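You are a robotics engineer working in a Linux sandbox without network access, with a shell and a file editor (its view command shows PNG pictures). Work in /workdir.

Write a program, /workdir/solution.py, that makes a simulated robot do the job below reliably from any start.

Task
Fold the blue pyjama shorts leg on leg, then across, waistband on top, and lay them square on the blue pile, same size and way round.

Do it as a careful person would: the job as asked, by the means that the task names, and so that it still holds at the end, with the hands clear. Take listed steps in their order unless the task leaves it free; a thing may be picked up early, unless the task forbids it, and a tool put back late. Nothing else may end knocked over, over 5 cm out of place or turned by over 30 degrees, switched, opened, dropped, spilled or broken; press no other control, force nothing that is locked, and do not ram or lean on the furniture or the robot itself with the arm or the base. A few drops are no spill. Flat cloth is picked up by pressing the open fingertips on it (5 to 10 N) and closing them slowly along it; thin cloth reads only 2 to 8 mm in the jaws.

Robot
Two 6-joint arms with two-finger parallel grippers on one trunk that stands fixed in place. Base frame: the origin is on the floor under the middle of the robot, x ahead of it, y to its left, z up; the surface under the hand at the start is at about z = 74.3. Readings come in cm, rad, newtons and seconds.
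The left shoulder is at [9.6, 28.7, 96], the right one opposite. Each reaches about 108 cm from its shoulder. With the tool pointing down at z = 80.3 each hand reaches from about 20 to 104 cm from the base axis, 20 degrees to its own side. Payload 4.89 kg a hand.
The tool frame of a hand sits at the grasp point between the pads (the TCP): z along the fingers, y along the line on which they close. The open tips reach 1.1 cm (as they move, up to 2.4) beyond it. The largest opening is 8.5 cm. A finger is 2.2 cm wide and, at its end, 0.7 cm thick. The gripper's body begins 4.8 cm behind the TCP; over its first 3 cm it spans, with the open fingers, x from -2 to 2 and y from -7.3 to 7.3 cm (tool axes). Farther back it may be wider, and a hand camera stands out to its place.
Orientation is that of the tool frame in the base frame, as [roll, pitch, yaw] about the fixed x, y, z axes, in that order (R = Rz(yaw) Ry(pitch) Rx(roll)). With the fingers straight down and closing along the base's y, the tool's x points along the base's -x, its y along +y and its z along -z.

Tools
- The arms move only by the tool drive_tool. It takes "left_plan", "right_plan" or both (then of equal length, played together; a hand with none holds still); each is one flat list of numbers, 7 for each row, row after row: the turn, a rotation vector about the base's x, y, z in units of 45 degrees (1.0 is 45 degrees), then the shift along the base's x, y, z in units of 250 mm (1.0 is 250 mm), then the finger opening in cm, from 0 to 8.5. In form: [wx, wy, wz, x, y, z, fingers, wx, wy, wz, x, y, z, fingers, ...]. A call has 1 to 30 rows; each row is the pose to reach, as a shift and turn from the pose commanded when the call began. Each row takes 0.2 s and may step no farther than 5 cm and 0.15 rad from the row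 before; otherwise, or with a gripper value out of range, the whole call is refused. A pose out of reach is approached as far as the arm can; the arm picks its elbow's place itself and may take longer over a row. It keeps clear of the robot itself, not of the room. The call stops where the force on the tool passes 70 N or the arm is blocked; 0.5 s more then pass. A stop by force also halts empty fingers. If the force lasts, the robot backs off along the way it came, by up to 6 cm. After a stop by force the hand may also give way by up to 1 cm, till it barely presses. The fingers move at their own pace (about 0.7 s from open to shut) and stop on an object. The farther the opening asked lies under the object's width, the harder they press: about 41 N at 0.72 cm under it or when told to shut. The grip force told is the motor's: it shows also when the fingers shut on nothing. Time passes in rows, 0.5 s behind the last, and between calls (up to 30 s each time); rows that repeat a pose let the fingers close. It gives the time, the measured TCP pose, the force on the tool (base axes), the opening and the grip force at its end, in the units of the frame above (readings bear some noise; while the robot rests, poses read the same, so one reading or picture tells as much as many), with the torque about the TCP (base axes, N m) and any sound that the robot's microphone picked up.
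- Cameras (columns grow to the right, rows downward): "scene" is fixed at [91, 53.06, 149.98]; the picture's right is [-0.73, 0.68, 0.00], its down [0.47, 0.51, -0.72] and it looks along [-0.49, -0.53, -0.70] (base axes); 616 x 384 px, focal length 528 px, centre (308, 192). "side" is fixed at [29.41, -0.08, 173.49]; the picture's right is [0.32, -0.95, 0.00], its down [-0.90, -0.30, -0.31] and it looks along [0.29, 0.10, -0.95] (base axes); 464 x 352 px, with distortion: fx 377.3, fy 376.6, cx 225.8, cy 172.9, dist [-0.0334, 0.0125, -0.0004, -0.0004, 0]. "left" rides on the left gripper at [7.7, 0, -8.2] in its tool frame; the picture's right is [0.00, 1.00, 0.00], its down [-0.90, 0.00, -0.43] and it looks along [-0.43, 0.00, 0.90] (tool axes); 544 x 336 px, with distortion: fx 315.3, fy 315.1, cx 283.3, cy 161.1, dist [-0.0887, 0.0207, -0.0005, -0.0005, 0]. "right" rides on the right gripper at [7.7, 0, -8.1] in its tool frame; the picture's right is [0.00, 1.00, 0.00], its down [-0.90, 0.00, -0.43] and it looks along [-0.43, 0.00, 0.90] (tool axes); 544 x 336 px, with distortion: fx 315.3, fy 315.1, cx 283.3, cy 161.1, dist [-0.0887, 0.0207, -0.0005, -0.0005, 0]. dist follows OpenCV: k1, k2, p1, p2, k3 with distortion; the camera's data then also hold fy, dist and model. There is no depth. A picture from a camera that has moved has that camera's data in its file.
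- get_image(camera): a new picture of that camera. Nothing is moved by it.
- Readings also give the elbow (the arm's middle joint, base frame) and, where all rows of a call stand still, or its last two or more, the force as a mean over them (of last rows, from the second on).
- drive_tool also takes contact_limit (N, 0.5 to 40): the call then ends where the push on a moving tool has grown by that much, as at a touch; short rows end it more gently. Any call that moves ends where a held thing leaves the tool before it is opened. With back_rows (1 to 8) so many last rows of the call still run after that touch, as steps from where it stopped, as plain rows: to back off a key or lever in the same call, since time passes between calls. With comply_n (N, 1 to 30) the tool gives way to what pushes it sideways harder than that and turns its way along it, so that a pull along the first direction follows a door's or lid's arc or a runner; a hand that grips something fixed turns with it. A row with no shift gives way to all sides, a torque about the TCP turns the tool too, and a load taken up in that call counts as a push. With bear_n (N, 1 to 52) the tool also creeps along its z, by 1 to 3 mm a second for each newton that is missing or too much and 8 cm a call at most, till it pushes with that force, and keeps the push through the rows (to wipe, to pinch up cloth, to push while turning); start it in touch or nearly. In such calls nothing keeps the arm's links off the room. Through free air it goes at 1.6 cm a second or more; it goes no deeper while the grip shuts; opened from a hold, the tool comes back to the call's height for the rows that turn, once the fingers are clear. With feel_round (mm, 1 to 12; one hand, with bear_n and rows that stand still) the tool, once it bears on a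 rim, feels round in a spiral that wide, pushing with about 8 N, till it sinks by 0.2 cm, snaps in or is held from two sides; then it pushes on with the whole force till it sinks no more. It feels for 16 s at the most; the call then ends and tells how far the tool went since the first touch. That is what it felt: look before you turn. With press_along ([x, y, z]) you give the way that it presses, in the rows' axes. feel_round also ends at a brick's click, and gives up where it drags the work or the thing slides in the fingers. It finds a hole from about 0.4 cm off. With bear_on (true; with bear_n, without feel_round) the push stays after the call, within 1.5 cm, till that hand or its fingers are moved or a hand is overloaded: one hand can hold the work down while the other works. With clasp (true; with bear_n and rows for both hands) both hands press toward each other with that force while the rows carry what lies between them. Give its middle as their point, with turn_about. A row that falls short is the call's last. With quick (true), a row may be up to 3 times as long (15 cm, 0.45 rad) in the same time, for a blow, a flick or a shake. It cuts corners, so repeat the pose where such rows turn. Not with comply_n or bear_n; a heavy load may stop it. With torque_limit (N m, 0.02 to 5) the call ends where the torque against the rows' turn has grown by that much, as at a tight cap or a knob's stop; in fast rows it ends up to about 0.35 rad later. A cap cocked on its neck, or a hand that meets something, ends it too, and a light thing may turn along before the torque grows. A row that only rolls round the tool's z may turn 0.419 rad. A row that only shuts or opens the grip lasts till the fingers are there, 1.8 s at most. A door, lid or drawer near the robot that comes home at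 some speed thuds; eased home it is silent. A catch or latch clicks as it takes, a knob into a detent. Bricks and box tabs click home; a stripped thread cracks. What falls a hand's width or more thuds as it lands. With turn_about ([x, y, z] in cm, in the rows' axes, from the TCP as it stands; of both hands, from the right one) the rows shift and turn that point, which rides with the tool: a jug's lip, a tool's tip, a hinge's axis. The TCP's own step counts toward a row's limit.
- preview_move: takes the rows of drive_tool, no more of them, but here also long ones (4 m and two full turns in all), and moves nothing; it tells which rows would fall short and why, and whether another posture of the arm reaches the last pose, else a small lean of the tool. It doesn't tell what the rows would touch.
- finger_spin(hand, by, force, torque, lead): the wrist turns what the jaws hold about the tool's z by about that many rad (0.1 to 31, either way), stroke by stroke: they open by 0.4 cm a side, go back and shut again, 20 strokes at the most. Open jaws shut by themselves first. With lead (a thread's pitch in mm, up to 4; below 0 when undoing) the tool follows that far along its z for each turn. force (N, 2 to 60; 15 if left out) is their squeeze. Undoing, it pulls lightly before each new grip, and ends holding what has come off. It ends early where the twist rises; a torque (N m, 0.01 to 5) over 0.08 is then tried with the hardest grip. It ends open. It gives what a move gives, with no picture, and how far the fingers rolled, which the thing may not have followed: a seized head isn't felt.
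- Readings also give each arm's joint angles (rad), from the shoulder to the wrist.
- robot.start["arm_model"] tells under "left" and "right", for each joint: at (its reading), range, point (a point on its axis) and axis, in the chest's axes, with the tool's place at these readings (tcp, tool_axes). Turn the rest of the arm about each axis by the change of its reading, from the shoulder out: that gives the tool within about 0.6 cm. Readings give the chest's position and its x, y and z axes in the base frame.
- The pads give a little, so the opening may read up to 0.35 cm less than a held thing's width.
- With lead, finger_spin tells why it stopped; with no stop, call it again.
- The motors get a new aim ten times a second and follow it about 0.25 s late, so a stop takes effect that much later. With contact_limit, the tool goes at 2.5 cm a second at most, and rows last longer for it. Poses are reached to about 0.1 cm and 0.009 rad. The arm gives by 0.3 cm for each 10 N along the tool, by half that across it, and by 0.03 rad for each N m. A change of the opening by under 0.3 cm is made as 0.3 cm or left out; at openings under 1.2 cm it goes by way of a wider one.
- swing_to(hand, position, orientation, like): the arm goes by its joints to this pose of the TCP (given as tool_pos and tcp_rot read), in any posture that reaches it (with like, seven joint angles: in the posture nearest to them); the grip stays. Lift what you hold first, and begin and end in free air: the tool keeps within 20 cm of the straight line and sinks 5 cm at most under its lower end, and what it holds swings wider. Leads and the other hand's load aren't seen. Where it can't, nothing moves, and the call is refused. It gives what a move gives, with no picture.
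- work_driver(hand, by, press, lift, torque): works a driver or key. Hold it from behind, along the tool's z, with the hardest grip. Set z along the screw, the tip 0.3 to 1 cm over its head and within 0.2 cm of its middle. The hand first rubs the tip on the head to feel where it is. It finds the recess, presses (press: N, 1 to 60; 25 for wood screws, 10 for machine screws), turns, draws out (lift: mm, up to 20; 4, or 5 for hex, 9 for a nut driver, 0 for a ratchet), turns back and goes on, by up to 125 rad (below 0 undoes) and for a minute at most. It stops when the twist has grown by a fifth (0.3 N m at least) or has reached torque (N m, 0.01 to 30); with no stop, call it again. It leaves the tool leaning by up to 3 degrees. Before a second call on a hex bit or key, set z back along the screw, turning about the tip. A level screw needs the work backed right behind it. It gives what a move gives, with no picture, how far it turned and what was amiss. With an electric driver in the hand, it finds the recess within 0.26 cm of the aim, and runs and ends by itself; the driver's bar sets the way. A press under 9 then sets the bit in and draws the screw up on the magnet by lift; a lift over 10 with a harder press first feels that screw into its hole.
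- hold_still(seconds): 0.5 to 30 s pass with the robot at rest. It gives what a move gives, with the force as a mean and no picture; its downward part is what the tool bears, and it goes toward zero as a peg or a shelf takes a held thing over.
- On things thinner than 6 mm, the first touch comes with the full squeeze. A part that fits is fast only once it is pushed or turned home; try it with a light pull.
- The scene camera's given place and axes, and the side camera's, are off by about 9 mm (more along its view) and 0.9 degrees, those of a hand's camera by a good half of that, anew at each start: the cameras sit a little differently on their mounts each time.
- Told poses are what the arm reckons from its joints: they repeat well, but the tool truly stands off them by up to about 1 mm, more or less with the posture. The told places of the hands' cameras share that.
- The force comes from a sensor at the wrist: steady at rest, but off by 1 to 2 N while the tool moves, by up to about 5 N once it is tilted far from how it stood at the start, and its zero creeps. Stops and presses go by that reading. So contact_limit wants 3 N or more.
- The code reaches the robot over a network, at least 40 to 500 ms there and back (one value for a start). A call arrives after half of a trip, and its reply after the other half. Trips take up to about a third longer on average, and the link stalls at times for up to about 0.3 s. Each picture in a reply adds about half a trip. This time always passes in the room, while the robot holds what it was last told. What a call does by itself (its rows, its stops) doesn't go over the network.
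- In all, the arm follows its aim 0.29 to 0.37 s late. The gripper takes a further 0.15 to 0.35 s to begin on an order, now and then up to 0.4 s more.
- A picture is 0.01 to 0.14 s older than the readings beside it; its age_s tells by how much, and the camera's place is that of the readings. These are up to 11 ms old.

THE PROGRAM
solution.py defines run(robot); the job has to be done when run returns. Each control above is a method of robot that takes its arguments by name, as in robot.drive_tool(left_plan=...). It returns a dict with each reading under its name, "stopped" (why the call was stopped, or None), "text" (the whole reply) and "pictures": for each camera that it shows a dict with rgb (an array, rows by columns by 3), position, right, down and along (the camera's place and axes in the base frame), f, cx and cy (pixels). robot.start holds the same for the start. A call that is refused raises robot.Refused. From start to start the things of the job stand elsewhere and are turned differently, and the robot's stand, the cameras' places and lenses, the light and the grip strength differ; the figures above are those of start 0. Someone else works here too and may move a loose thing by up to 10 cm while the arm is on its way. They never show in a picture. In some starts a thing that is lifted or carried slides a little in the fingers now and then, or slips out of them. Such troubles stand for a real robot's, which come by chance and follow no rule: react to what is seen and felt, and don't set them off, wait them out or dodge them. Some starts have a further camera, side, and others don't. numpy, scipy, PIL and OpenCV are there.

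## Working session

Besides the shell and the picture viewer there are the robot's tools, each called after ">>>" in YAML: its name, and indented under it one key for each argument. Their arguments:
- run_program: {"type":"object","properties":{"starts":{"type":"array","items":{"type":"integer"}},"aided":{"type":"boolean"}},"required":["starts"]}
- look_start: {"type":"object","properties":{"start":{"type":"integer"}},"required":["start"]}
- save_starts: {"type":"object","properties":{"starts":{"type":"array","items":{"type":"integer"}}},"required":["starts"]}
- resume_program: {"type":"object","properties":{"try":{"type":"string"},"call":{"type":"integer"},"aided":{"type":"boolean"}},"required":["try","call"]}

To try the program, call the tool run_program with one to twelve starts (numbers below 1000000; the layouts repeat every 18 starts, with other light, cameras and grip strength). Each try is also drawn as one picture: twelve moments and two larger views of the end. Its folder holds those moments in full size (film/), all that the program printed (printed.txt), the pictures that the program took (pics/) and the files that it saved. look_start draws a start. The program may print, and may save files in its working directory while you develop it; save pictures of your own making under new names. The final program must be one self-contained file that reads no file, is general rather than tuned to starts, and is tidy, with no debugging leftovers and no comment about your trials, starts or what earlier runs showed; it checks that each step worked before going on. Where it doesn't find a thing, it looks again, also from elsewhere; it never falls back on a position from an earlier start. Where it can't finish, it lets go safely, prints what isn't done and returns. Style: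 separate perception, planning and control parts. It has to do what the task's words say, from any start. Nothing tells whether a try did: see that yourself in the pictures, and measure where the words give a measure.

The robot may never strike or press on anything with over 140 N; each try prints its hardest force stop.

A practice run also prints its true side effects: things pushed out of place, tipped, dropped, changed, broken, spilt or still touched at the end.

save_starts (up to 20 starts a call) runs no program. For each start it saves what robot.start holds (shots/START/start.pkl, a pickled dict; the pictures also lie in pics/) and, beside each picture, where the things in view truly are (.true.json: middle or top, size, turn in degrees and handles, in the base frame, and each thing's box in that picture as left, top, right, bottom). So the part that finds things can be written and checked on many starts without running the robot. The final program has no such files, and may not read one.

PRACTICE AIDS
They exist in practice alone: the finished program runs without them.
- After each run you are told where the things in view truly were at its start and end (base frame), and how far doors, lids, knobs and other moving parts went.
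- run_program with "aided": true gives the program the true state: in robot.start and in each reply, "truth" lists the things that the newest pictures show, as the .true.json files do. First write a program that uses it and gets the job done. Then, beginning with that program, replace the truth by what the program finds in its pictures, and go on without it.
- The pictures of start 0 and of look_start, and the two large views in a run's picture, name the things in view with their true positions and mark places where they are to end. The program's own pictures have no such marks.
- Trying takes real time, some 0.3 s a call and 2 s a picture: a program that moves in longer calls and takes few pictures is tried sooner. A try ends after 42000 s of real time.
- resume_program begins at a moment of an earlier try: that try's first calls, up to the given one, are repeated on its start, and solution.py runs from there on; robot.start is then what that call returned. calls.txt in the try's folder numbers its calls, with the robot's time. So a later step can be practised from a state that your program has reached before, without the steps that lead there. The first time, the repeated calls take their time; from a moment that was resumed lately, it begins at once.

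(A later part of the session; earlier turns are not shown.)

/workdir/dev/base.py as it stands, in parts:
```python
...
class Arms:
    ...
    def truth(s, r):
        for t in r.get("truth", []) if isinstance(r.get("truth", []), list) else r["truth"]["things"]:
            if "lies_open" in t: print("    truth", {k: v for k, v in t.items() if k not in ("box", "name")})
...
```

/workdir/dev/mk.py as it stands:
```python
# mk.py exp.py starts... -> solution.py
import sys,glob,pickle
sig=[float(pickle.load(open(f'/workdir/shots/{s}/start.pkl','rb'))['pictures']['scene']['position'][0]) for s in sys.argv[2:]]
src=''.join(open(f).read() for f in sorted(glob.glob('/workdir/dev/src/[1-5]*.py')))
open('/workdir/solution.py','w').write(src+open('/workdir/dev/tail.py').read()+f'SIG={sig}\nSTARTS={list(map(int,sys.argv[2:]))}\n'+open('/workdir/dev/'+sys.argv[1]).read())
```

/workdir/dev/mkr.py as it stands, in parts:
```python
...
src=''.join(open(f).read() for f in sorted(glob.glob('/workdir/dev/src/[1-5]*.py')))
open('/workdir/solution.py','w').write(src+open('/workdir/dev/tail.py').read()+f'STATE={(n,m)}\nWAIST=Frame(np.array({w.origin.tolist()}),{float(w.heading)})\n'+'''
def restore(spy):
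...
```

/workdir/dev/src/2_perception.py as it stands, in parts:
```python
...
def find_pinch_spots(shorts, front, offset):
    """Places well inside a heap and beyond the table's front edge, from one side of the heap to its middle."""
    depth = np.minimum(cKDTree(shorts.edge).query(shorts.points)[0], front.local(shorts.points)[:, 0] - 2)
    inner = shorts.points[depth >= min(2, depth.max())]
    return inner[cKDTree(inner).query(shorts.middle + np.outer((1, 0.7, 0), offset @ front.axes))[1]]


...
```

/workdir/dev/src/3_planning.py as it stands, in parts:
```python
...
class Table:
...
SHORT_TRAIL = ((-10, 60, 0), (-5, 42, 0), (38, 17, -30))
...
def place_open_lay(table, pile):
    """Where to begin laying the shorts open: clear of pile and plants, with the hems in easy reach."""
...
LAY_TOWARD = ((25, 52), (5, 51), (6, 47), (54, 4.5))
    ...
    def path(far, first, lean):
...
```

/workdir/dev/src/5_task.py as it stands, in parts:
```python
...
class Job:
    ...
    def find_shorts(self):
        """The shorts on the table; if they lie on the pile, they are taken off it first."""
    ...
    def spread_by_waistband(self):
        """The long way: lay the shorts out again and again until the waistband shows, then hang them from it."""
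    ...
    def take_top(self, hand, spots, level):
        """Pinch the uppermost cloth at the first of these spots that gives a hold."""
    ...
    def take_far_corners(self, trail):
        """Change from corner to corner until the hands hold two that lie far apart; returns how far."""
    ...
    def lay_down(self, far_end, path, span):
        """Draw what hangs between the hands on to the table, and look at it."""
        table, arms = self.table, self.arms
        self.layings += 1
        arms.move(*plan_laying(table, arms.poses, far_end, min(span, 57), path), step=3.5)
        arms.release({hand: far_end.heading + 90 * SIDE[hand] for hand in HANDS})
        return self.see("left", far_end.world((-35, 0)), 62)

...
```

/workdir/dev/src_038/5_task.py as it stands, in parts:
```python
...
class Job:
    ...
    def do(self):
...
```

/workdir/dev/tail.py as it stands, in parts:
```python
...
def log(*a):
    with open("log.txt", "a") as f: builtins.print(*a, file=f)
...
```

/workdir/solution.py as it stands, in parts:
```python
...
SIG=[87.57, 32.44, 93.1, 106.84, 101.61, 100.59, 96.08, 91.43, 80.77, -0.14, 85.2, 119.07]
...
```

```bash
cd /workdir/dev; cat src/5_task.py
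```

```text
# ======================================================================================
# The job
# ======================================================================================

ROUGH_TABLE_Z = 74.3
ATTEMPTS = 9
STRETCH = 0.5


class Job:
    def __init__(self, robot):
        self.arms = Arms(robot)
        self.table = None
        self.near = None        # front middle of the free room
        self.pile = None
        self.seen_at = None     # where the shorts were seen last
        self.layings = 0        # how often they were laid out since they last hung from one hand

    def do(self):
        try:
            self.survey(54)
        except Setback as setback:
            print(f"Looking again, because {setback}.")
            self.survey(42)
        for attempt in range(1, ATTEMPTS + 1):
            try:
                shorts = self.spread_by_hems() if attempt == 1 else self.spread_by_waistband()
                waist, hem = self.close_legs(shorts)
                shorts, long_fold = self.fold_leg_on_leg(waist, hem)
                self.fold_on_to_pile(shorts, long_fold)
                self.pat_flat()
                self.inspect_pile()
                return
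            except Setback as setback:
                log("# !!", setback, "|")
                if attempt == ATTEMPTS:
                    raise
                print(f"Beginning again, because {setback}.")

    # ---- moving about

    def go(self, *moves, step=4.5):
        self.arms.move(*self.table.choose(self.arms.poses, [moves]), step=step)

    def travel(self, move):
        self.arms.move(*self.table.route(self.arms.poses, move))

    # ---- looking

    def survey(self, apart):
        """Find the table, the pile and the shorts, and calibrate the hand cameras."""
        arms, z, views = self.arms, ROUGH_TABLE_Z, []
        for move in plan_overview(z, apart):
            arms.move(move)
            views += [arms.look(hand) for hand in HANDS]
        patches = find_patches(views[2:], z + 2, (70, 0), (55, 85))[:2]
        if len(patches) < 2:
            raise Setback("the shorts and the pile are not both in view")
        pile, heap = sorted(patches, key=lambda patch: fit_outline(FOLDED, patch)[1])
        front, depth = find_table_edges(views[2:], z, (pile.middle + heap.middle) / 2)
        front.origin = front.world((0, front.local(pile.edge)[:, 1].max()))
        self.table = table = Table(z, front, depth, find_plants(views, z, front, depth))
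        self.near, self.seen_at = place_workspace(table), heap.middle

        bare = 14, front.local(heap.edge)[:, 1].max() + 16
        self.go({"left": table.at("left", *bare, 9, -45, 5)})
        table.z = arms.press({"left": table.at("left", *bare, 0, -45, 5)}, 5, clearance=3)["left"]
        self.go({"left": table.at("left", *bare, 20, -60, OPEN)})

        groups = {hand: [] for hand in HANDS}
        for moves in plan_calibration({"left": heap.middle, "right": pile.middle}, table.z):
            views = []
            for move in moves:
                self.go(move)
                views += [arms.look(hand) for hand in HANDS]
            for hand in HANDS:
                groups[hand].append([view for view in views if view.hand == hand])
        for hand in HANDS:
            arms.mount[hand] = estimate_mount(groups[hand], table.z + PILE_HEIGHT)
        self.pile = find_pile(groups["right"][0], table.z + PILE_HEIGHT, pile.middle)
        if not self.pile:
            raise Setback("the pile's outline is not clear")

    def look_down(self, hand, xy, height):
        table = self.table
        move = {hand: table.above(hand, Frame(xy, table.front.heading), height)}
        if OTHER[hand] not in self.arms.holding:
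            move[OTHER[hand]] = table.aside(OTHER[hand])
        self.travel(move)
        return self.arms.look(hand)

    def cloth_beside_pile(self, views, xy, radius):
        pile = self.pile.world(FOLDED + 2.5 * unit(FOLDED - FOLDED_MIDDLE))
        return find_patches(views, self.table.z + 0.5, xy, (radius, radius), without=pile)

    def see(self, hand, xy, height, whole=True):
        """The shorts, as one hand sees them from above a place, and from beside it if parts are hidden."""
        views = []
        for shift in ((0, 0), (14, 0), (-6, 12), (-6, -12)):
            views.append(self.look_down(hand, xy + shift, height))
            patches = self.cloth_beside_pile(views, xy, 60)
            if patches and (patches[0].whole or not whole):
                break
        if not patches:
            raise NotInView("the shorts are not in view")
        self.seen_at = patches[0].middle
        return patches[0]

    def check_pile(self):
        """See whether the pile is still where it was."""
        middle = self.pile.world(FOLDED_MIDDLE)
        pile = find_pile([self.look_down("right", middle, 50)], self.table.z + PILE_HEIGHT, middle)
        log("# pile", pile and distance(pile.world(FOLDED), self.pile.world(FOLDED)).max().round(1))
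        if pile and distance(pile.world(FOLDED), self.pile.world(FOLDED)).max() > 0.8:
            self.pile = pile

    def inspect_pile(self):
        middle = self.pile.world(FOLDED_MIDDLE)
        views = [self.look_down("right", middle + shift, 50) for shift in ((-3, 0), (10, 0))]
        patches = find_patches(views, self.table.z + PILE_HEIGHT + 1.3, middle, (40, 40))
        if not patches or not lies_square(patches[0], self.pile):
            raise Setback("the shorts do not lie square on the pile")

    # ---- taking hold and letting go

    def take(self, corners, least_inset=2.2):
        """Pinch corners that lie on the table, after a second look from close by."""
        def plan():
            return plan_grasps(self.table, self.arms.poses,
                               {hand: pose(corner.inset(inset), self.table.z + 0.15, corner.inward, gap=5)
                                for hand, corner in corners.items()})

        for inset in least_inset + np.array([0, 0.8, 1.8]):
            self.arms.move(plan()[0])
            for hand, corner in corners.items():
                patches = self.cloth_beside_pile([self.arms.look(hand)], corner.tip, 20)
                if patches:
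                    corners[hand] = patches[0].corner_again(corner)
            log("take", corners)
            corners = {hand: corners[hand] for hand in self.arms.pinch(plan()[1])}
            if not corners:
                return
        raise Setback("a corner would not be pinched")

    def take_line(self, grasps, force):
        """Pinch all layers at both ends of a line to fold along; a hand that misses tries farther in."""
        middle = np.mean([p[XY] for p in grasps.values()], axis=0)
        for inward in (0, 1.5, 3):
            missed = self.arms.pinch({hand: shifted(p, inward * unit(middle - p[XY]))
                                      for hand, p in grasps.items() if hand not in self.arms.holding}, force)
            if not missed:
                return
            self.arms.move({hand: shifted(self.arms.poses[hand], up=3, gap=OPEN) for hand in missed})
        raise Setback("the cloth would not be pinched where it is to fold")

    def let_go(self):
        """Lay whatever is still held out in the free room, and get both hands clear."""
        table, arms = self.table, self.arms
        keeper = next((hand for hand in sorted(arms.holding) if arms.thickness(hand) > EMPTY), None)
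        arms.holding &= {keeper}
        idle = [hand for hand in HANDS if hand != keeper]
        arms.move({hand: shifted(arms.poses[hand], up=1, gap=max(4, arms.gap[hand])) for hand in idle})
        raised = {hand: shifted(p, up=max(0, table.z + 25 - p[Z])) for hand, p in arms.poses.items()}
        with suppress(Setback):
            self.travel({hand: at_ease(hand, drawn_in(hand, p, FULL_STRETCH - 1.5)) for hand, p in raised.items()})
        move = {hand: table.aside(hand) for hand in idle}
        if not keeper:
            self.travel(move)
            return
        a, b = table.front.local(self.near.origin)
        self.travel({**move, keeper: table.at(keeper, a + 12, b - 8, 56, 0)})
        self.go({keeper: table.at(keeper, a + 10, b - 6, 38, 0)}, {keeper: table.at(keeper, a + 34, b - 6, 9, 0)})
        self.drop(keeper)
        self.seen_at = self.near.world((20, -6))

    def give_up(self):
        with suppress(Setback):
            self.let_go()
        self.arms.holding.clear()
        with suppress(Setback):
            self.arms.move({hand: shifted(p, gap=OPEN) for hand, p in self.arms.poses.items()})

    def drop(self, hand):
        """Let go of what a hand holds, close above the table."""
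        here = self.arms.poses[hand]
        self.go({hand: within_reach(hand, pose(here[XY], self.table.z + 7, here[YAW]))})
        self.arms.release({hand: here[YAW] + 180})

    # ---- spreading the shorts

    def find_shorts(self):
        """The shorts on the table; if they lie on the pile, they are taken off it first."""
        with suppress(NotInView):
            shorts = self.see("left", self.seen_at, 55)
            if shorts.area > 200:
                return shorts
        self.go({"left": self.table.aside("left")})
        self.take_top("right", self.pile.world([(-8, -10), (-15, -15), (-21, -8)]), PILE_HEIGHT)
        self.let_go()
        self.check_pile()
        return self.see("left", self.seen_at, 55)

    def spread_by_hems(self):
        """The short way to lay the shorts flat; it needs the far corners of the heap to be those of the hems."""
        self.take_top("left", find_pinch_spots(self.find_shorts(), self.table.front, (4, 6)), 0)
        return self.join_legs(*self.lay_open(self.take_far_corners(SHORT_TRAIL)))

    def spread_by_waistband(self):
        """The long way: lay the shorts out again and again until the waistband shows, then hang them from it."""
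        self.let_go()
        shorts, heading = self.find_shorts(), self.near.heading
        far_end = place_open_lay(self.table, self.pile)
        for _ in range(5):
            waist = shorts.area > 800 and find_waist_corners(shorts, heading)
            wide = np.ptp(self.near.local(shorts.edge)[:, 1]) > LENGTH
            log("# pick", round(shorts.area), "W" if waist else "w" if wide else "h")
            if self.layings > 4 or not (waist or wide):
                shorts = self.lay_down(far_end, LAY_TOWARD, self.untangle(shorts) - 2)
            elif not waist:
                self.take(find_wide_corners(shorts, heading))
                shorts = self.lay_down(far_end, LAY_TOWARD, self.hang_taut(like=self.arms.poses) - 2)
            else:
                self.take(waist)
                span = self.arms.span
                log("span", span)
                shorts = self.lay_down(place_waistband(self.table, far_end), LAY_AWAY, max(29, span + STRETCH))
                if span > 29 and find_legs(shorts, heading):
                    return shorts
        raise Setback("the waistband would not come into view")

    def untangle(self, shorts):
        self.layings = 0
        if shorts.area > 1000:      # if they lie double, this takes the upper leg alone
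            self.take_top("left", find_pinch_spots(shorts, self.table.front, (0, -9)), 0)
        else:
            self.take({"left": shorts.sharp_corner(self.near.heading + 20)})
        return self.take_far_corners(LONG_TRAIL)

    def take_top(self, hand, spots, level):
        """Pinch the uppermost cloth at the first of these spots that gives a hold."""
        table, arms = self.table, self.arms
        for spot in spots:
            hover, grasp = plan_grasps(table, arms.poses, {hand: pose(spot, table.z + level, self.near.heading, gap=4)})
            arms.move(hover, {hand: shifted(hover[hand], up=-2, gap=4)})
            if not arms.pinch(grasp, clearance=4.5, force=4):
                return
        raise Setback("the shorts would not be pinched")

    def take_trailing_end(self, trail):
        """Hang the shorts from the left hand, draw them on to the table, and take their end with the right."""
        table = self.table
        a, b = table.front.local(self.near.world((12, -8)))
        first, *moves = ({"left": table.at("left", a, b + left, height, yaw)} for left, height, yaw in trail)
        self.travel({**first, "right": table.at("right", a, -24, 25, 0, OPEN)})
        self.go(*moves, step=3.5)
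        shorts = self.see("right", table.front.world((a, b)), 38, whole=False)
        self.take({"right": shorts.sharp_corner(table.front.heading - 73)})

    def take_lowest_corner(self, span):
        """Draw the shorts on to the table with both hands, and move the left to the corner that hung lowest."""
        table, near = self.table, self.near
        self.go(plan_line(table, near, span, 48), plan_line(table, near.moved(27), span, 20), step=4)
        self.drop("left")
        shorts = self.see("left", near.world((10, 0)), 44, whole=False)
        self.take({"left": shorts.sharp_corner(near.heading + 180, near.world((6, 14)), 26)})

    def hang_taut(self, like=None):
        """Lift the shorts between the hands; returns how far apart these are when the cloth is taut."""
        arms = self.arms
        span = np.clip(arms.span - 1, 22, 54)
        arms.move(*self.table.choose(arms.poses, ([plan_line(self.table, self.near, span, 48, like=poses)]
                                                  for poses in (like, None))))
        arms.tighten(HEM_TO_HEM + 4, 1)
        log("span", arms.span)
        return min(arms.span + 0.5, HEM_TO_HEM + 1)

    def take_far_corners(self, trail):
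        """Change from corner to corner until the hands hold two that lie far apart; returns how far."""
        self.take_trailing_end(trail)
        for changing in (*HANDS, *HANDS, None):
            taut = self.hang_taut()
            if taut > HEM_TO_HEM - 8:
                return taut
            if changing == "left":
                self.take_lowest_corner(taut - 0.5)
            elif changing == "right":
                self.go(plan_line(self.table, self.near, min(taut - 1, 34), 58))
                self.arms.release({"right": self.near.heading - 90}, gap=OPEN, path=LIFT_OFF)
                self.take_trailing_end(LONG_TRAIL)
        raise Setback("the shorts would not spread")

    def lay_down(self, far_end, path, span):
        """Draw what hangs between the hands on to the table, and look at it."""
        table, arms = self.table, self.arms
        self.layings += 1
        arms.move(*plan_laying(table, arms.poses, far_end, min(span, 57), path), step=3.5)
        arms.release({hand: far_end.heading + 90 * SIDE[hand] for hand in HANDS})
        return self.see("left", far_end.world((-35, 0)), 62)

    def lay_open(self, taut):
        """Lay the shorts flat, waistband away from the robot; returns its frame and the inner hem corners."""
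        table, arms = self.table, self.arms
        start = place_open_lay(table, self.pile)
        moves = plan_open_lay(table, start, taut)
        arms.move(plan_line(table, start.moved(-22), 54, 53, 50, 15), moves[0])
        arms.move(*moves[1:5], step=3.5)
        arms.move(*moves[5:], step=2.5)
        arms.release({hand: start.heading + 110 * SIDE[hand] for hand in HANDS})
        shorts = self.see("left", start.world((-29, 0)), 62)
        waist = find_waistband(shorts, start.heading)
        hems = waist and find_inner_hems(shorts, waist)
        log("# open", round(shorts.area), waist and start.local(waist.origin).round(), hems and [waist.local(f.tip).round().tolist() for f in hems.values()])
        if not hems:
            raise Setback("the shorts do not lie open")
        return waist, hems

    def join_legs(self, waist, hems):
        """Bring the inner corners of the hems together, and look at the shorts."""
        table, arms = self.table, self.arms
        self.take(hems, least_inset=1.5)    # farther in, the fingers would catch the body under the leg
        joint = place_joint(table, waist)
        arms.move(*table.choose(arms.poses, (plan_joining(table, arms.poses, joint, gap) for gap in (6, 7, 8, 9))),
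                  step=3)
        arms.release({hand: joint.heading + 90 * SIDE[hand] for hand in HANDS}, gap=3, path=LIFT_OFF)
        return self.see("left", joint.world((17, 0)), 62)

    def close_legs(self, shorts):
        """Slide the hems until they lie close and level; returns the ends of the centre line."""
        table, arms = self.table, self.arms
        for _ in range(3):
            legs = find_legs(shorts, self.near.heading)
            if not legs:
                break
            waist, tips = legs
            middle = np.mean(list(tips.values()), axis=0)
            joint = Frame(middle, bearing(waist.origin - middle))
            step, gap = joint.axes @ np.subtract(*tips.values())
            log("# tips", step.round(1), gap.round(1), table.front.local(middle).round())
            if abs(step) < 2 and 2 < gap < 6.3:
                return waist.moved(-4), joint.moved(3.5 + abs(step) / 2)
            hover, down, shifts = plan_sliding(table, arms.poses, tips, joint)
            arms.move(hover)
            arms.press(down, 4, clearance=2)
            arms.move({hand: shifted(p, shifts[hand]) for hand, p in arms.poses.items()}, step=1)
            arms.release({hand: joint.heading + 90 * SIDE[hand] for hand in HANDS}, gap=1.5, path=LIFT_OFF)
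            shorts = self.see("left", joint.world((17, 0)), 62)
        raise Setback("the legs do not lie side by side")

    # ---- folding

    def fold_leg_on_leg(self, waist, hem):
        """Lift the shorts by their centre line, so that leg hangs against leg, and lay them over."""
        table, arms = self.table, self.arms
        approach, grasps, (end, lean) = plan_centre_grasps(table, arms.poses, waist, hem)
        log("# halving", list(grasps)[0], round(end.heading - table.front.heading), lean)
        arms.move(*approach)
        self.take_line(grasps, 10)
        arms.move(*plan_halving(table, grasps, LENGTH - 11, end, lean)[:2], step=3.5)
        arms.tighten(LENGTH - 4, 1)
        log("span", arms.span)
        moves = plan_halving(table, grasps, arms.span, end, lean)
        arms.move(moves[2], step=3.5)
        arms.move(*moves[3:], step=3.5)
        arms.release(dict.fromkeys(HANDS, end.heading + 90), gap=3)
        self.check_pile()
        shorts = self.see("left", end.world((-10, -8)), 54)
        long_fold = find_long_fold(shorts, end.heading)
        if not long_fold:
            raise Setback("leg does not lie neatly on leg")
        return shorts, long_fold

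    def fold_on_to_pile(self, shorts, long_fold):
        """Lift the shorts by the line of the cross fold, and lay them on the pile, waistband on top."""
        table, arms = self.table, self.arms
        fold = place_cross_fold(shorts, long_fold)
        hover, grasps = plan_cross_grasps(table, arms.poses, shorts, fold)
        arms.move(hover)
        self.take_line(grasps, 14)
        carry, lay = plan_stacking(table, arms.poses, fold, self.pile)
        arms.move(*carry, step=3.5)
        log("# ahead", self.pile.local(arms.poses["left"][XY]).round(1))
        arms.move(*lay, step=3)
        arms.release(dict.fromkeys(HANDS, self.pile.heading + 180), gap=2.5)

    def pat_flat(self):
        table, arms = self.table, self.arms
        self.travel({"left": table.aside("left")})
        for spot in self.pile.world(PATS):
            with suppress(Setback):
                wanted = {"right": pose(spot, table.z + PILE_HEIGHT + 0.7, self.pile.heading, gap=6)}
                hover, pat = plan_grasps(table, arms.poses, wanted)
                arms.move(hover)
                arms.press(pat, 7, clearance=2.4)
            arms.move({"right": shifted(arms.poses["right"], up=5)})
```

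```bash
cd /workdir/dev; cat e16.py; echo ------; cat e18.py; echo -----; cat lg.py off.py
```

```text
class Enough(Exception): pass
LIMIT = 380
def go(spy):
    j = spy.job = Job(spy); arms = j.arms
    def hook(name, tag):
        old = getattr(j, name)
        def new(*a):
            if name in ("take_hems", "open_heap") and arms.reading["t"] > LIMIT: raise Enough
            before, spy.tag = spy.tag, tag; r = old(*a)
            if name == "survey": log(j.table.z, j.table.front, j.table.depth, len(j.table.plants), j.table.plants.mean(0), j.pile)
            spy.tag = before
            return r
        setattr(j, name, new)
    for name, tag in dict(survey="survey", spread="pick", take_hems="pick", take_trailing_end="trail", open_heap="wide", lay_open="open", lay_down="legs", join_legs="join", fold_leg_on_leg="halve", fold_on_to_pile="cross", inspect_pile="end").items(): hook(name, tag)
    j.do()
    log("# DONE", spy.truth and round(spy.truth["top_z"] - j.table.z, 1))
------
class Enough(Exception): pass
LIMIT = 720
def go(spy):
    global JOINING
    j = spy.job = Job(spy); arms = j.arms; state = dict(forced=False)
    k = int(np.argmin(abs(np.array(SIG) - spy.start["pictures"]["scene"]["position"][0])))
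    log("variant", int(k % 4 > 0))
    if k % 4: JOINING = ((0.8, 15, 8, 10), (0.3, 11, 7, 25), (0.06, 5, 4.5, 32))
    def hook(name, tag):
        old = getattr(j, name)
        def new(*a):
            if name in ("spread", "take_hems", "open_heap") and arms.reading["t"] > LIMIT: raise Enough
            before, spy.tag = spy.tag, tag; r = old(*a)
            if name == "survey": log(j.table.z, j.table.front, j.table.depth, len(j.table.plants), j.table.plants.mean(0), j.pile)
            if name == "inspect_pile":
                log("# DONE", round(spy.truth["top_z"] - j.table.z, 1))
                if arms.reading["t"] < 420: state["forced"] = True; raise Setback("FORCED")
            if name == "join_legs" and state["forced"]: log("# RECOVERED"); raise Enough
            spy.tag = before
            return r
        setattr(j, name, new)
    for name, tag in dict(survey="survey", spread="pick", take_hems="pick", take_trailing_end="trail", open_heap="wide", lay_open="open", lay_down="legs", join_legs="join", fold_leg_on_leg="halve", fold_on_to_pile="cross", inspect_pile="end").items(): hook(name, tag)
    j.do()
-----
# lg.py run [starts] : compact digest of each log
import sys,glob,re
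for d in sorted(glob.glob(f'/workdir/runs/{sys.argv[1]}_*'),key=lambda d:int(d.split('start')[1].split('_')[0])):
    s=d.split('start')[1]
    if sys.argv[2:] and s not in sys.argv[2:]: continue
    out=[]; L=open(d+'/log.txt').read().split('\n'); t=0
    for l in L:
        if m:=re.match(r'\d+ t=(\d+)',l): t=m.group(1)
        if l.startswith('variant'): out.append('v'+l.split()[1])
        elif re.search(r'pinch n=1 ',l): out.append(l.split()[0]+':'+','.join(h+w+'/'+g for h,w,g in re.findall(r'\| (\w) .*? w([-\d.]+) g(\d+)',l)))
        elif l.startswith(('span','seam')): out.append('%s%.0f'%(l[:4],float(l.split()[1])))
        elif l.startswith('laid'): out.append('wd%.0f'%float(l.split()[2]))
        elif l.startswith('#'): out.append(l)
        elif re.match(r'  File.*, in (?!run|go|choose)',l): out.append('<'+l.split()[-1])
        elif 'Setback:' in l or 'Error' in l: out.append(l.split(':',1)[-1][:40])
    print(s,f't={t}',*out)
# off.py runs: offsets of the outer hem corners and waist corners in the halved state
from lib2 import *
for run in sys.argv[1].split(','):
  for d in sorted(glob.glob(f'/workdir/runs/{run}_*')):
    s=d.split('start')[1]; last=-9; out=[]
    for f in files(run,s,'left_halve'):
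        n=int(os.path.basename(f)[1:4])
        if n-last==2: last=n; continue
        last=n; r=pickle.load(open(f,'rb'))
        for t in r.get('truth') or []:
            if 'own_corners' in t:
                c=np.array(t['own_corners'])[:,:2]; out.append(f'{distance(c[0],c[1]):.1f}/{distance(c[2],c[3]):.1f}')
    print(f'{run}:{s}',*out,end='  ')
  print()
```

```bash
cd /workdir; ls shots | sort -n | tr '\n' ' '; echo; ls runs | sed 's/_start.*//' | uniq -c | tr '\n' ' '; df -h /workdir | tail -1; cat dev/dry.py
```

```text
0 1 2 3 4 5 6 7 8 9 10 11 12 13 14 15 16 17 18 19 33 51 69 87 105 123 141 159 177 195 213 1026 1027 1029 1030 1031 1032 1034 1038 1039 1040 1042 1043 
      1 002       1 003       4 004      12 006      12 007       6 008       3 009      12 010      12 011       1 012       1 013       1 014       1 015       1 016       1 017       1 018       1 019       1 020       1 021       1 022       1 023      12 024      12 025       1 026       1 027       1 028      12 029      12 030       1 031      12 032      12 033      12 034       1 035      12 036      12 038 /dev/vda        252G  6.8G   75G   9% /
# kinematic dry run: fake robot + fake perception, on measured layouts.  dry.py N [layouts]
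from lib2 import *
import builtins,inspect,traceback; builtins.log=lambda *a: None
LAY={0:((27.1,-6.3),-3.5,(93.8,65.6),(71.8,-14.6),-14.5),1:((28.7,-10.8),-3,(94.9,60.4),(77.8,-22),-22.4),2:((24.9,-23.9),1,(85.5,54.8),(68.3,-22),12),4:((53.3,-10.5),-2,(116.3,65.6),(90.6,-11.6),15.4),6:((43.6,-28),-2,(106.6,46.3),(84.3,-29.3),12.8),7:((25.6,-11.6),-5.5,(95.4,61.5),(60.6,-16.2),-8.3),12:((51.9,-18),5,(105.3,60.3),(93,-14.7),5.2),13:((23.5,-16.4),-0.5,(86,62.6),(60.4,-16.8),7),14:((30.7,-21.3),6,(84.3,59.1),(67.7,-17.5),29.7),15:((37.1,-20.9),1.5,(97,61.3),(73.4,-19.6),15.7),16:((40.2,13.9),-2.5,(104.3,86),(87.6,5.8),-13.8),17:((49.7,-20.2),-5.5,(117.7,53),(95.7,-26.9),-8.4)}
N=sum([[n]*k for n,k in (('upper',9),('elbow',4),('fore',9),('w1',4),('w2',4),('tool',5),('knuck',4),('cam',2))],[])
def why(s,start,moves):
    rows=interpolate(start,[{**start,**moves[0]},*moves[1:]],6); l,r=[Posture(h,rows[h]) for h in HANDS]
    ap=distance(l.balls[:,:,None],r.balls[:,None])-l.radii[:,None]-r.radii; i,a,b=np.unravel_index(ap.argmin(),ap.shape)
    return f"m{s.margin(start,moves):.1f} apart {ap.min():.1f}@{i}/{len(ap)} {N[a]}-{N[b]} str {l.stretch.min():.0f}-{l.stretch.max():.1f} {r.stretch.min():.0f}-{r.stretch.max():.1f} roll {abs(l.roll).max():.0f} {abs(r.roll).max():.0f} low {min((x.balls[...,2]-x.radii).min() for x in (l,r))-s.z:.1f}"
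old=Table.choose; OUT=[]; WHY=['']
def choose(s,start,options):
    seen=[]
    try: return old(s,start,(seen.append(o) or o for o in options))
    except Setback: WHY[0]=why(s,start,max(seen,key=lambda m:s.margin(start,m))) if seen else 'none'; raise
Table.choose=choose
class FA(Arms):
    def __init__(s): s.P={'left':pose((55,30),105,0,gap=8.5),'right':pose((55,-30),105,0,gap=8.5)}; s.holding=set(); s.t=0; s.robot=s; s.gap={h:8.5 for h in HANDS}; s.reading={'stopped':None}; s.slip=1e9; s.empty=None
    def drive_tool(s,**k):
        for h in k: s.P[h[:-5]][GAP]=0
        return s.reading
    poses=property(lambda s:{h:p.copy() for h,p in s.P.items()})
    def _drive(s,rows,**k):
        n=len(next(iter(rows.values())))
        if s.t>s.slip and s.holding: s.slip=1e9; s.empty=rng.choice(sorted(s.holding)); n=rng.integers(1,n+1); rows={h:r[:n] for h,r in rows.items()}
        mv=[{h:r[i] for h,r in rows.items()} for i in range(n)]
        if s.T.margin(s.P,mv)<-1: OUT.append("\n    MARGIN "+'/'.join(f.function for f in inspect.stack(0)[1:4])+' '+why(s.T,s.P,mv))
        for h,r in rows.items():
            t,a=tool_frame(np.vstack([s.P[h],r])); assert distance(t[1:],t[:-1]).max()<5 and Rotation.from_matrix(a[1:]@a[:-1].transpose(0,2,1)).magnitude().max()<.15 and n<=30
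            s.P[h]=pose_of_tool(h,*tool_frame(r[-1]),r[-1,GAP]); s.gap[h]=r[-1,GAP]
        s.t+=len(r)*.2+.7
    def thickness(s,h): return 0 if h==s.empty else .6
    def look(s,h): s.t+=.4
    def push(s,h): return max(0,(s.floor-s.P[h][Z])/.03)
    floor=74.3
    def feel(s,m):
        for h in m: s.P[h][Z]=s.floor
    def tighten(s,longest,slack):
        l,r=s.P.values(); w=unit(l[XY]-r[XY]); d=min(longest,s.taut.pop(0))-s.span
        s.move({h:shifted(p,SIDE[h]*w*d/2) for h,p in s.P.items()},step=.5)
def setup(n,jit):
    o,hd,pl,pc,yaw=LAY[n]; j=Job.__new__(Job); j.arms=FA(); d=jit*rng.uniform(-2,2,2); j.pile=Frame(np.array(pc)+d,yaw); f=Frame(np.array(o)+d,hd)
    j.table=Table(74,f,71,pickle.load(open('lay.pkl','rb'))[n][1]+d); j.Q=[]; j.arms.T=j.table; j.near=place_workspace(j.table); j.seen_at=f.world((21,24))
    class P:
        whole=True; middle=j.seen_at
        def corner(s,outward,*a): return Corner(j.near.world(j.Q.pop(0)),wrap(outward+180+jit*rng.normal()*20),90)
        sharp_corner=corner; corner_again=lambda s,c:c
    j.S=[]; j.cloth_beside_pile=lambda *a:[(j.S.pop(0) or P)() if j.S else P()]
    return j,f
find_pile=lambda *a:None
import lib2; lib2.find_pile=find_pile; lib2.find_patches=lambda *a:[1]; lib2.lies_square=lambda *a:True
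def patch(fr,poly,mirror=True):
    poly=np.array(poly,float)
    if mirror: poly=np.vstack([poly,poly[::-1]*(1,-1)])
    G=grid((-60,-40),(5,40),.2); m=np.zeros(G.shape[:2],np.uint8); cv2.fillPoly(m,[np.int32((poly+(60,40))[:,::-1]/.2)],1)
    return Patch(fr.world(G[m>0]),fr.world(trace(poly)),True)
TENT=[(0,19),(-4,19),(-17,23),(-21,31),(-33,15),(-23,0)]
oph=lib2.place_halving; END=[0]
def ph(*a): r=oph(*a); END[0]=r[0]; return r
lib2.place_halving=ph
if __name__=='__main__':
  lib2.JOINING=eval(os.environ.get("J","lib2.JOINING"))
  for n,seed in product(map(int,sys.argv[2:]) if sys.argv[2:] else LAY,eval(sys.argv[1])):
    rng=np.random.default_rng(100*seed+n); jit=seed>0; R=lambda *s:jit*rng.normal(size=len(s))*s
    builtins.V=dict(tail=((28, 9, 2.5), (26, 5.5, 2.5), (32, 4.5, 4)),join=[((8, 15, 11, 10), (1, 9, 8, 25)),((16,14,14,10),(6,9,12,25),(1,5,7,32))][(n+seed)%2],lean=45,force=14,off=((3,3),(3,9)))
    j,f=setup(n,jit); a=j.arms; OUT.clear(); WHY[0]=''; builtins.log=lambda *x: OUT.append(x[1:]) if x[0] in('# ahead','# halving') else None
    if seed>=100: a.slip=rng.uniform(10,165)
    try:
      try:
        st=place_open_lay(j.table,j.pile); OUT+=[f.local(st.world((-57,0))),round(st.heading-f.heading)]
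        j.Q=[(16,-3)+R(3,6)]; j.S=[lambda:patch(f.moved(31,24),[(0,10),(-20,10)])]; j.layings=0
        a.taut=[42+R(4)[0],64,38+R(1)[0]]; j.Q+=[(3,8)+R(2,6)]; j.take_top('left', find_pinch_spots(j.find_shorts(), f, (4, 6)), 0); taut=j.take_far_corners(SHORT_TRAIL); w=st.moved(*((-8,1,0)+R(1.5,.5,2))); j.S=[lambda:patch(w,TENT)]; r=j.lay_open(taut)
        e=max(-47,1.5-f.local(w.origin)[0])-1.5; c=min(abs(R(4)[0]),-36-e); w2=place_joint(j.table,w).moved(-1.5,0,R(4)[0]).moved(-e-c)
        j.S=[None,None,lambda:patch(w2,[(0,19),(-4,19),(-25,27),(e+c,25),(e+c,2.3),(-27,1),(-27,0)])]; r=j.close_legs(j.join_legs(*r))
        j.S=[lambda:patch(END[0].moved(23,2),[(0,0),(0,-18.5),(-4,-18.5),(-21,-26),(-48,-27),(-45,0)],False)]; r=j.fold_leg_on_leg(*r)
        j.fold_on_to_pile(*r); a.floor=78; j.pat_flat(); a.floor=74.3; j.inspect_pile(); OUT.append(round(a.t)); a.slip=1e9
        j.let_go(); a.floor=78; j.S=[lambda:patch(f.moved(31,24),[(0,2),(-2,2)]),lambda:patch(j.near.moved(35,-6),[(0,10),(-35,10)])]; op=j.check_pile
        def tl(): a.floor=74.3; op()
        j.check_pile=tl; j.Q=[(14,6)+R(3,7),(3,8)+R(2,6),(14,0)+R(3,5)]; a.taut=[48,44,62,62,62]; w3=st.moved(-20)
        j.S+=[None]*7+[lambda:patch(w3,[(-30,30),(-24,20),(0,rng.choice([-1,1])*16),(-24,-20),(-30,-30),(-35,-20),(-35,20)],False),None,None,lambda:patch(st.moved(-14),TENT),None,None,lambda:patch(w4,[(0,19),(-4,19),(-25,27),(-46,25),(-46,g),(-27,1),(-27,0)]),lambda:patch(w4,[(0,19),(-4,19),(-25,27),(-46,25),(-46,2.3),(-27,1),(-27,0)])]; w4=place_waistband(j.table,st).moved(*R(1,1,2)); g=6+R(1.3)[0]; r=j.close_legs(j.spread_by_waistband())
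        j.S=[lambda:patch(END[0].moved(23,2),[(0,0),(0,-18.5),(-4,-18.5),(-21,-26),(-48,-27),(-45,0)],False)]; r=j.fold_leg_on_leg(*r); j.fold_on_to_pile(*r)
      except Setback as e:
        if 'no cloth' not in str(e): raise
        OUT.append(('slip',a.empty,traceback.extract_tb(e.__traceback__)[1].name)); j.let_go(); j.look_down('left',j.seen_at,55)
      print(n,seed,'ok',*OUT)
    except Setback as e:
        print(n,seed,'FAIL',e,*OUT,[t.name for t in traceback.extract_tb(e.__traceback__)][1:5],WHY[0])
```

```bash
cd /workdir/dev; cat > hooks.py <<'EOF'
class Enough(Exception): pass
TAGS = dict(survey="survey", spread_by_hems="pick", spread_by_waistband="wide", untangle="pick", take_far_corners="pick", take_trailing_end="trail", lay_open="open", lay_down="legs", join_legs="join", close_legs="join", fold_leg_on_leg="halve", fold_on_to_pile="cross", inspect_pile="end")
def hooked(spy, limit):
    j = spy.job = Job(spy); arms = j.arms
    def hook(name, tag):
        old = getattr(j, name)
        def new(*a):
            if name in ("spread_by_waistband", "untangle") and arms.reading["t"] > limit: raise Enough
            before, spy.tag = spy.tag, tag; r = old(*a)
            if name == "survey": log(j.table.z, j.table.front, j.table.depth, len(j.table.plants), j.table.plants.mean(0), j.pile)
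            spy.tag = before
            return r
        setattr(j, name, new)
    for name, tag in TAGS.items():
        if hasattr(j, name): hook(name, tag)
    return j
EOF
cat > e16.py <<'EOF'
def go(spy):
    j = hooked(spy, 480)
    j.do()
    log("# DONE", spy.truth and round(spy.truth["top_z"] - j.table.z, 1))
EOF
cat > e19.py <<'EOF'
def first(self):
    self.take_top("left", find_pinch_spots(self.find_shorts(), self.table.front, (4, 6)), 0)
    self.lay_down(place_open_lay(self.table, self.pile), LAY_TOWARD, self.take_far_corners(SHORT_TRAIL) - 2)
    return self.spread_by_waistband()
Job.spread_by_hems = first
def go(spy):
    global HEM_GAP, STRETCH
    k = int(np.argmin(abs(np.array(SIG) - spy.start["pictures"]["scene"]["position"][0])))
    HEM_GAP = (3.0, 4.6)[k % 2]; STRETCH = (0, -0.8)[k // 2 % 2]
    log("variant", f"{HEM_GAP}/{STRETCH}")
    j = hooked(spy, 330)
    j.do()
    log("# DONE", spy.truth and round(spy.truth["top_z"] - j.table.z, 1))
EOF
sed -i "s#open('/workdir/dev/tail.py').read()#open('/workdir/dev/tail.py').read()+open('/workdir/dev/hooks.py').read()#" mk.py; grep -n tail mkr.py; python mk.py e19.py 1026 1027 1029 1030 1031 1032 1034 1038 1039 1040 1042 1043; python -c "import sys; sys.path.insert(0,'/workdir'); import solution"
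```

```text
9:open('/workdir/solution.py','w').write(src+open('/workdir/dev/tail.py').read()+f'STATE={(n,m)}\nWAIST=Frame(np.array({w.origin.tolist()}),{float(w.heading)})\n'+'''
```

>>> run_program:
  starts: [1026,1027,1029,1030,1031,1032,1034,1038,1039,1040,1042,1043]
  aided: true

```text
start 1026: the program ran to its end; ended at 369 s after 192 calls; force stops 0; side effects: none; picture: runs/039_start1026/film.png
truly, at the start (base frame, cm): blue pyjama shorts middle [48.9, 14.0, 76.9], its own corners (two of the hem, then the upper outer ends) [[50.7, 21.9, 74.4], [53.6, 4.5, 74.4], [48.3, 15.0, 76.4], [51.1, 16.3, 77.1]], the middle of its top edge [52.1, 21.6, 76.7], 21% lying open; folded pyjama shorts middle [54.9, -26.2, 76.7], turned -105.0 degrees; folded pyjama shorts middle [53.5, -25.0, 75.1], turned -107.0 degrees
truly, at the end (base frame, cm): blue pyjama shorts middle [53.9, -24.6, 78.6], its own corners (two of the hem, then the upper outer ends) [[53.8, -41.9, 78.1], [58.2, -39.4, 78.0], [67.5, -32.8, 77.5], [67.5, -32.9, 79.4]], the middle of its top edge [71.5, -15.1, 79.8], 31% lying open; folded pyjama shorts middle [54.9, -26.2, 76.7], turned -105.0 degrees; folded pyjama shorts middle [53.5, -25.0, 75.1], turned -107.0 degrees
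Beginning again, because there is no cloth in the left hand.

start 1027: the program ran to its end; ended at 347 s after 182 calls; force stops 0; side effects: none; picture: runs/039_start1027/film.png
truly, at the start (base frame, cm): blue pyjama shorts middle [50.6, 8.8, 77.1], its own corners (two of the hem, then the upper outer ends) [[52.7, 16.6, 74.6], [55.0, -0.9, 74.6], [50.0, 9.8, 76.6], [52.9, 11.0, 77.3]], the middle of its top edge [54.0, 16.2, 76.9], 21% lying open; folded pyjama shorts middle [59.5, -31.2, 76.9], turned -112.0 degrees; folded pyjama shorts middle [58.8, -29.5, 75.2], turned -115.0 degrees; snake plant middle [92.9, 59.0, 99.5], turned -81.0 degrees; succulent middle [85.9, -62.8, 79.7], turned -105.0 degrees
truly, at the end (base frame, cm): blue pyjama shorts middle [58.9, -28.2, 78.7], its own corners (two of the hem, then the upper outer ends) [[60.1, -43.5, 77.8], [57.5, -44.0, 77.8], [71.9, -36.8, 79.7], [72.1, -38.3, 78.6]], the middle of its top edge [77.5, -22.0, 78.4], 30% lying open; folded pyjama shorts middle [59.5, -31.2, 76.9], turned -112.0 degrees; folded pyjama shorts middle [58.8, -29.5, 75.2], turned -115.0 degrees

start 1029: the program ran to its end; ended at 346 s after 181 calls; force stops 0; side effects: none; picture: runs/039_start1029/film.png
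truly, at the start (base frame, cm): blue pyjama shorts middle [63.8, 2.7, 76.5], its own corners (two of the hem, then the upper outer ends) [[66.2, 10.4, 74.0], [67.8, -7.2, 74.0], [63.3, 3.7, 76.0], [66.2, 4.8, 76.7]], the middle of its top edge [67.6, 10.0, 76.3], 21% lying open; folded pyjama shorts middle [67.3, -39.3, 76.3], turned -88.0 degrees; folded pyjama shorts middle [65.3, -39.2, 74.6], turned -91.0 degrees
truly, at the end (base frame, cm): blue pyjama shorts middle [65.3, -37.7, 78.1], its own corners (two of the hem, then the upper outer ends) [[72.9, -52.1, 77.7], [71.7, -52.0, 77.3], [79.9, -42.5, 79.1], [81.2, -40.5, 77.8]], the middle of its top edge [79.6, -24.5, 78.5], 31% lying open; folded pyjama shorts middle [67.3, -39.3, 76.3], turned -88.0 degrees; folded pyjama shorts middle [65.3, -39.2, 74.6], turned -91.0 degrees

start 1030: the program ran to its end; ended at 331 s after 186 calls; force stops 0; side effects: none; picture: runs/039_start1030/film.png
truly, at the start (base frame, cm): blue pyjama shorts middle [72.8, 13.1, 76.6], its own corners (two of the hem, then the upper outer ends) [[75.2, 20.8, 74.1], [76.9, 3.3, 74.1], [72.3, 14.1, 76.1], [75.2, 15.3, 76.8]], the middle of its top edge [76.5, 20.5, 76.4], 21% lying open; folded pyjama shorts middle [81.9, -30.1, 76.4], turned -74.0 degrees; folded pyjama shorts middle [79.8, -29.6, 74.8], turned -77.0 degrees
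truly, at the end (base frame, cm): blue pyjama shorts middle [80.0, -28.7, 78.2], its own corners (two of the hem, then the upper outer ends) [[89.7, -41.4, 77.4], [83.7, -42.1, 77.3], [94.8, -28.0, 78.4], [96.4, -25.0, 78.4]], the middle of its top edge [90.1, -12.2, 79.5], 31% lying open; folded pyjama shorts middle [81.9, -30.1, 76.4], turned -74.0 degrees; folded pyjama shorts middle [79.8, -29.6, 74.8], turned -77.0 degrees

start 1031: the program ran to its end; ended at 337 s after 181 calls; force stops 0; side effects: none; picture: runs/039_start1031/film.png
truly, at the start (base frame, cm): blue pyjama shorts middle [60.3, 9.8, 76.0], its own corners (two of the hem, then the upper outer ends) [[63.8, 17.1, 73.5], [62.8, -0.5, 73.5], [60.0, 11.0, 75.5], [63.0, 11.6, 76.2]], the middle of its top edge [65.1, 16.5, 75.8], 21% lying open; folded pyjama shorts middle [67.3, -33.5, 75.8], turned -79.0 degrees; folded pyjama shorts middle [65.3, -33.0, 74.1], turned -82.0 degrees
truly, at the end (base frame, cm): blue pyjama shorts middle [65.9, -31.6, 77.7], its own corners (two of the hem, then the upper outer ends) [[77.2, -44.1, 76.4], [70.6, -43.9, 76.8], [80.2, -32.3, 79.7], [82.1, -30.7, 78.0]], the middle of its top edge [78.1, -18.8, 77.8], 31% lying open; folded pyjama shorts middle [67.3, -33.5, 75.8], turned -79.0 degrees; folded pyjama shorts middle [65.3, -33.0, 74.1], turned -82.0 degrees

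start 1032: the program ran to its end; ended at 404 s after 180 calls; force stops 0; side effects: none; picture: runs/039_start1032/film.png
truly, at the start (base frame, cm): blue pyjama shorts middle [67.6, -5.0, 75.7], its own corners (two of the hem, then the upper outer ends) [[71.8, 1.9, 73.2], [69.1, -15.5, 73.2], [67.3, -3.9, 75.1], [70.5, -3.5, 75.8]], the middle of its top edge [73.0, 1.2, 75.5], 21% lying open; folded pyjama shorts middle [74.5, -47.4, 75.5], turned -77.0 degrees; folded pyjama shorts middle [72.6, -47.0, 73.8], turned -80.0 degrees
truly, at the end (base frame, cm): blue pyjama shorts middle [72.5, -46.1, 77.2], its own corners (two of the hem, then the upper outer ends) [[82.5, -58.2, 76.4], [81.2, -61.1, 76.4], [88.0, -48.9, 77.8], [87.9, -46.2, 76.5]], the middle of its top edge [84.4, -31.1, 78.8], 31% lying open; folded pyjama shorts middle [74.3, -47.6, 75.5], turned -77.0 degrees; folded pyjama shorts middle [72.6, -47.0, 73.8], turned -80.0 degrees

start 1034: the program ran to its end; ended at 329 s after 181 calls; force stops 0; side effects: none; picture: runs/039_start1034/film.png
truly, at the start (base frame, cm): blue pyjama shorts middle [60.2, 6.2, 76.7], its own corners (two of the hem, then the upper outer ends) [[61.1, 14.2, 74.2], [66.0, -2.7, 74.2], [59.5, 7.1, 76.2], [62.2, 8.8, 76.9]], the middle of its top edge [62.5, 14.1, 76.5], 21% lying open; folded pyjama shorts middle [76.3, -35.8, 76.5], turned -78.0 degrees; folded pyjama shorts middle [74.4, -36.0, 74.9], turned -80.0 degrees
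truly, at the end (base frame, cm): blue pyjama shorts middle [74.3, -34.2, 78.2], its own corners (two of the hem, then the upper outer ends) [[84.3, -48.0, 79.2], [83.1, -47.6, 77.5], [89.0, -35.3, 80.1], [90.6, -34.6, 77.9]], the middle of its top edge [86.6, -18.6, 78.6], 31% lying open; folded pyjama shorts middle [76.3, -35.8, 76.5], turned -78.0 degrees; folded pyjama shorts middle [74.4, -36.0, 74.9], turned -80.0 degrees

start 1038: the program ran to its end; ended at 408 s after 187 calls; force stops 0; side effects: none; picture: runs/039_start1038/film.png
truly, at the start (base frame, cm): blue pyjama shorts middle [72.2, 4.9, 76.2], its own corners (two of the hem, then the upper outer ends) [[76.2, 11.9, 73.7], [73.9, -5.6, 73.7], [71.9, 6.0, 75.7], [75.0, 6.4, 76.4]], the middle of its top edge [77.4, 11.2, 76.0], 21% lying open; folded pyjama shorts middle [81.1, -31.4, 76.0], turned -84.0 degrees; folded pyjama shorts middle [79.2, -31.8, 74.4], turned -87.0 degrees
truly, at the end (base frame, cm): blue pyjama shorts middle [79.2, -30.1, 78.0], its own corners (two of the hem, then the upper outer ends) [[86.7, -43.3, 77.0], [83.1, -44.2, 77.0], [94.0, -31.3, 79.0], [95.5, -34.0, 77.9]], the middle of its top edge [91.2, -17.6, 77.3], 28% lying open; folded pyjama shorts middle [81.1, -31.4, 76.0], turned -84.0 degrees; folded pyjama shorts middle [79.2, -31.8, 74.4], turned -87.0 degrees

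start 1039: the program ran to its end; ended at 335 s after 181 calls; force stops 0; side effects: none; picture: runs/039_start1039/film.png
truly, at the start (base frame, cm): blue pyjama shorts middle [43.0, 5.4, 75.8], its own corners (two of the hem, then the upper outer ends) [[45.9, 13.0, 73.3], [46.4, -4.6, 73.3], [42.6, 6.5, 75.3], [45.6, 7.4, 76.0]], the middle of its top edge [47.2, 12.5, 75.6], 21% lying open; folded pyjama shorts middle [49.0, -33.8, 75.6], turned -83.0 degrees; folded pyjama shorts middle [47.2, -33.7, 73.9], turned -86.0 degrees
truly, at the end (base frame, cm): blue pyjama shorts middle [46.9, -32.4, 77.3], its own corners (two of the hem, then the upper outer ends) [[55.4, -46.4, 76.5], [52.2, -47.5, 76.5], [62.1, -35.6, 78.8], [63.0, -35.1, 77.2]], the middle of its top edge [60.4, -17.8, 77.4], 31% lying open; folded pyjama shorts middle [49.0, -33.8, 75.6], turned -83.0 degrees; folded pyjama shorts middle [47.2, -33.7, 73.9], turned -86.0 degrees

start 1040: the program ran to its end; ended at 349 s after 176 calls; force stops 0; side effects: none; picture: runs/039_start1040/film.png
truly, at the start (base frame, cm): blue pyjama shorts middle [53.2, 1.9, 76.6], its own corners (two of the hem, then the upper outer ends) [[55.8, 9.6, 74.1], [57.0, -8.0, 74.2], [52.7, 3.0, 76.1], [55.7, 4.0, 76.8]], the middle of its top edge [57.1, 9.2, 76.5], 21% lying open; folded pyjama shorts middle [63.7, -37.6, 76.4], turned -60.0 degrees; folded pyjama shorts middle [61.0, -37.2, 74.8], turned -63.0 degrees
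truly, at the end (base frame, cm): blue pyjama shorts middle [61.7, -36.9, 78.2], its own corners (two of the hem, then the upper outer ends) [[74.0, -44.6, 77.6], [75.6, -48.1, 77.8], [76.4, -34.3, 79.7], [77.2, -32.6, 77.8]], the middle of its top edge [68.4, -18.5, 78.8], 31% lying open; folded pyjama shorts middle [63.7, -37.6, 76.4], turned -60.0 degrees; folded pyjama shorts middle [61.0, -37.2, 74.8], turned -63.0 degrees

start 1042: the program ran to its end; ended at 347 s after 174 calls; force stops 0; side effects: none; picture: runs/039_start1042/film.png
truly, at the start (base frame, cm): blue pyjama shorts middle [60.5, 29.5, 76.2], its own corners (two of the hem, then the upper outer ends) [[63.9, 36.9, 73.7], [63.2, 19.3, 73.7], [60.1, 30.7, 75.7], [63.2, 31.4, 76.4]], the middle of its top edge [65.2, 36.3, 76.0], 21% lying open; folded pyjama shorts middle [70.8, -6.1, 76.0], turned -104.0 degrees; folded pyjama shorts middle [69.5, -4.9, 74.3], turned -106.0 degrees
truly, at the end (base frame, cm): blue pyjama shorts middle [69.1, -6.0, 77.7], its own corners (two of the hem, then the upper outer ends) [[73.2, -21.8, 78.8], [72.0, -22.6, 76.9], [80.3, -15.1, 79.4], [82.0, -13.8, 77.1]], the middle of its top edge [86.6, 0.9, 77.7], 30% lying open; folded pyjama shorts middle [70.4, -8.6, 76.0], turned -106.0 degrees; folded pyjama shorts middle [69.3, -7.3, 74.3], turned -108.0 degrees

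start 1043: the program ran to its end; ended at 657 s after 357 calls; force stops 0; side effects: none; picture: runs/039_start1043/film.png
truly, at the start (base frame, cm): blue pyjama shorts middle [74.1, 1.3, 76.8], its own corners (two of the hem, then the upper outer ends) [[78.1, 8.3, 74.3], [75.7, -9.2, 74.3], [73.8, 2.4, 76.2], [76.9, 2.8, 76.9]], the middle of its top edge [79.3, 7.6, 76.6], 21% lying open; folded pyjama shorts middle [80.2, -40.3, 76.6], turned -98.0 degrees; folded pyjama shorts middle [78.2, -39.8, 74.9], turned -101.0 degrees
truly, at the end (base frame, cm): blue pyjama shorts middle [77.9, -37.5, 78.3], its own corners (two of the hem, then the upper outer ends) [[81.8, -53.6, 77.6], [77.8, -52.2, 77.5], [91.9, -43.0, 80.6], [92.8, -42.3, 77.6]], the middle of its top edge [94.3, -26.3, 77.5], 30% lying open; folded pyjama shorts middle [79.7, -40.4, 76.6], turned -99.0 degrees; folded pyjama shorts middle [77.7, -39.8, 74.9], turned -102.0 degrees
Beginning again, because leg does not lie neatly on leg.
```

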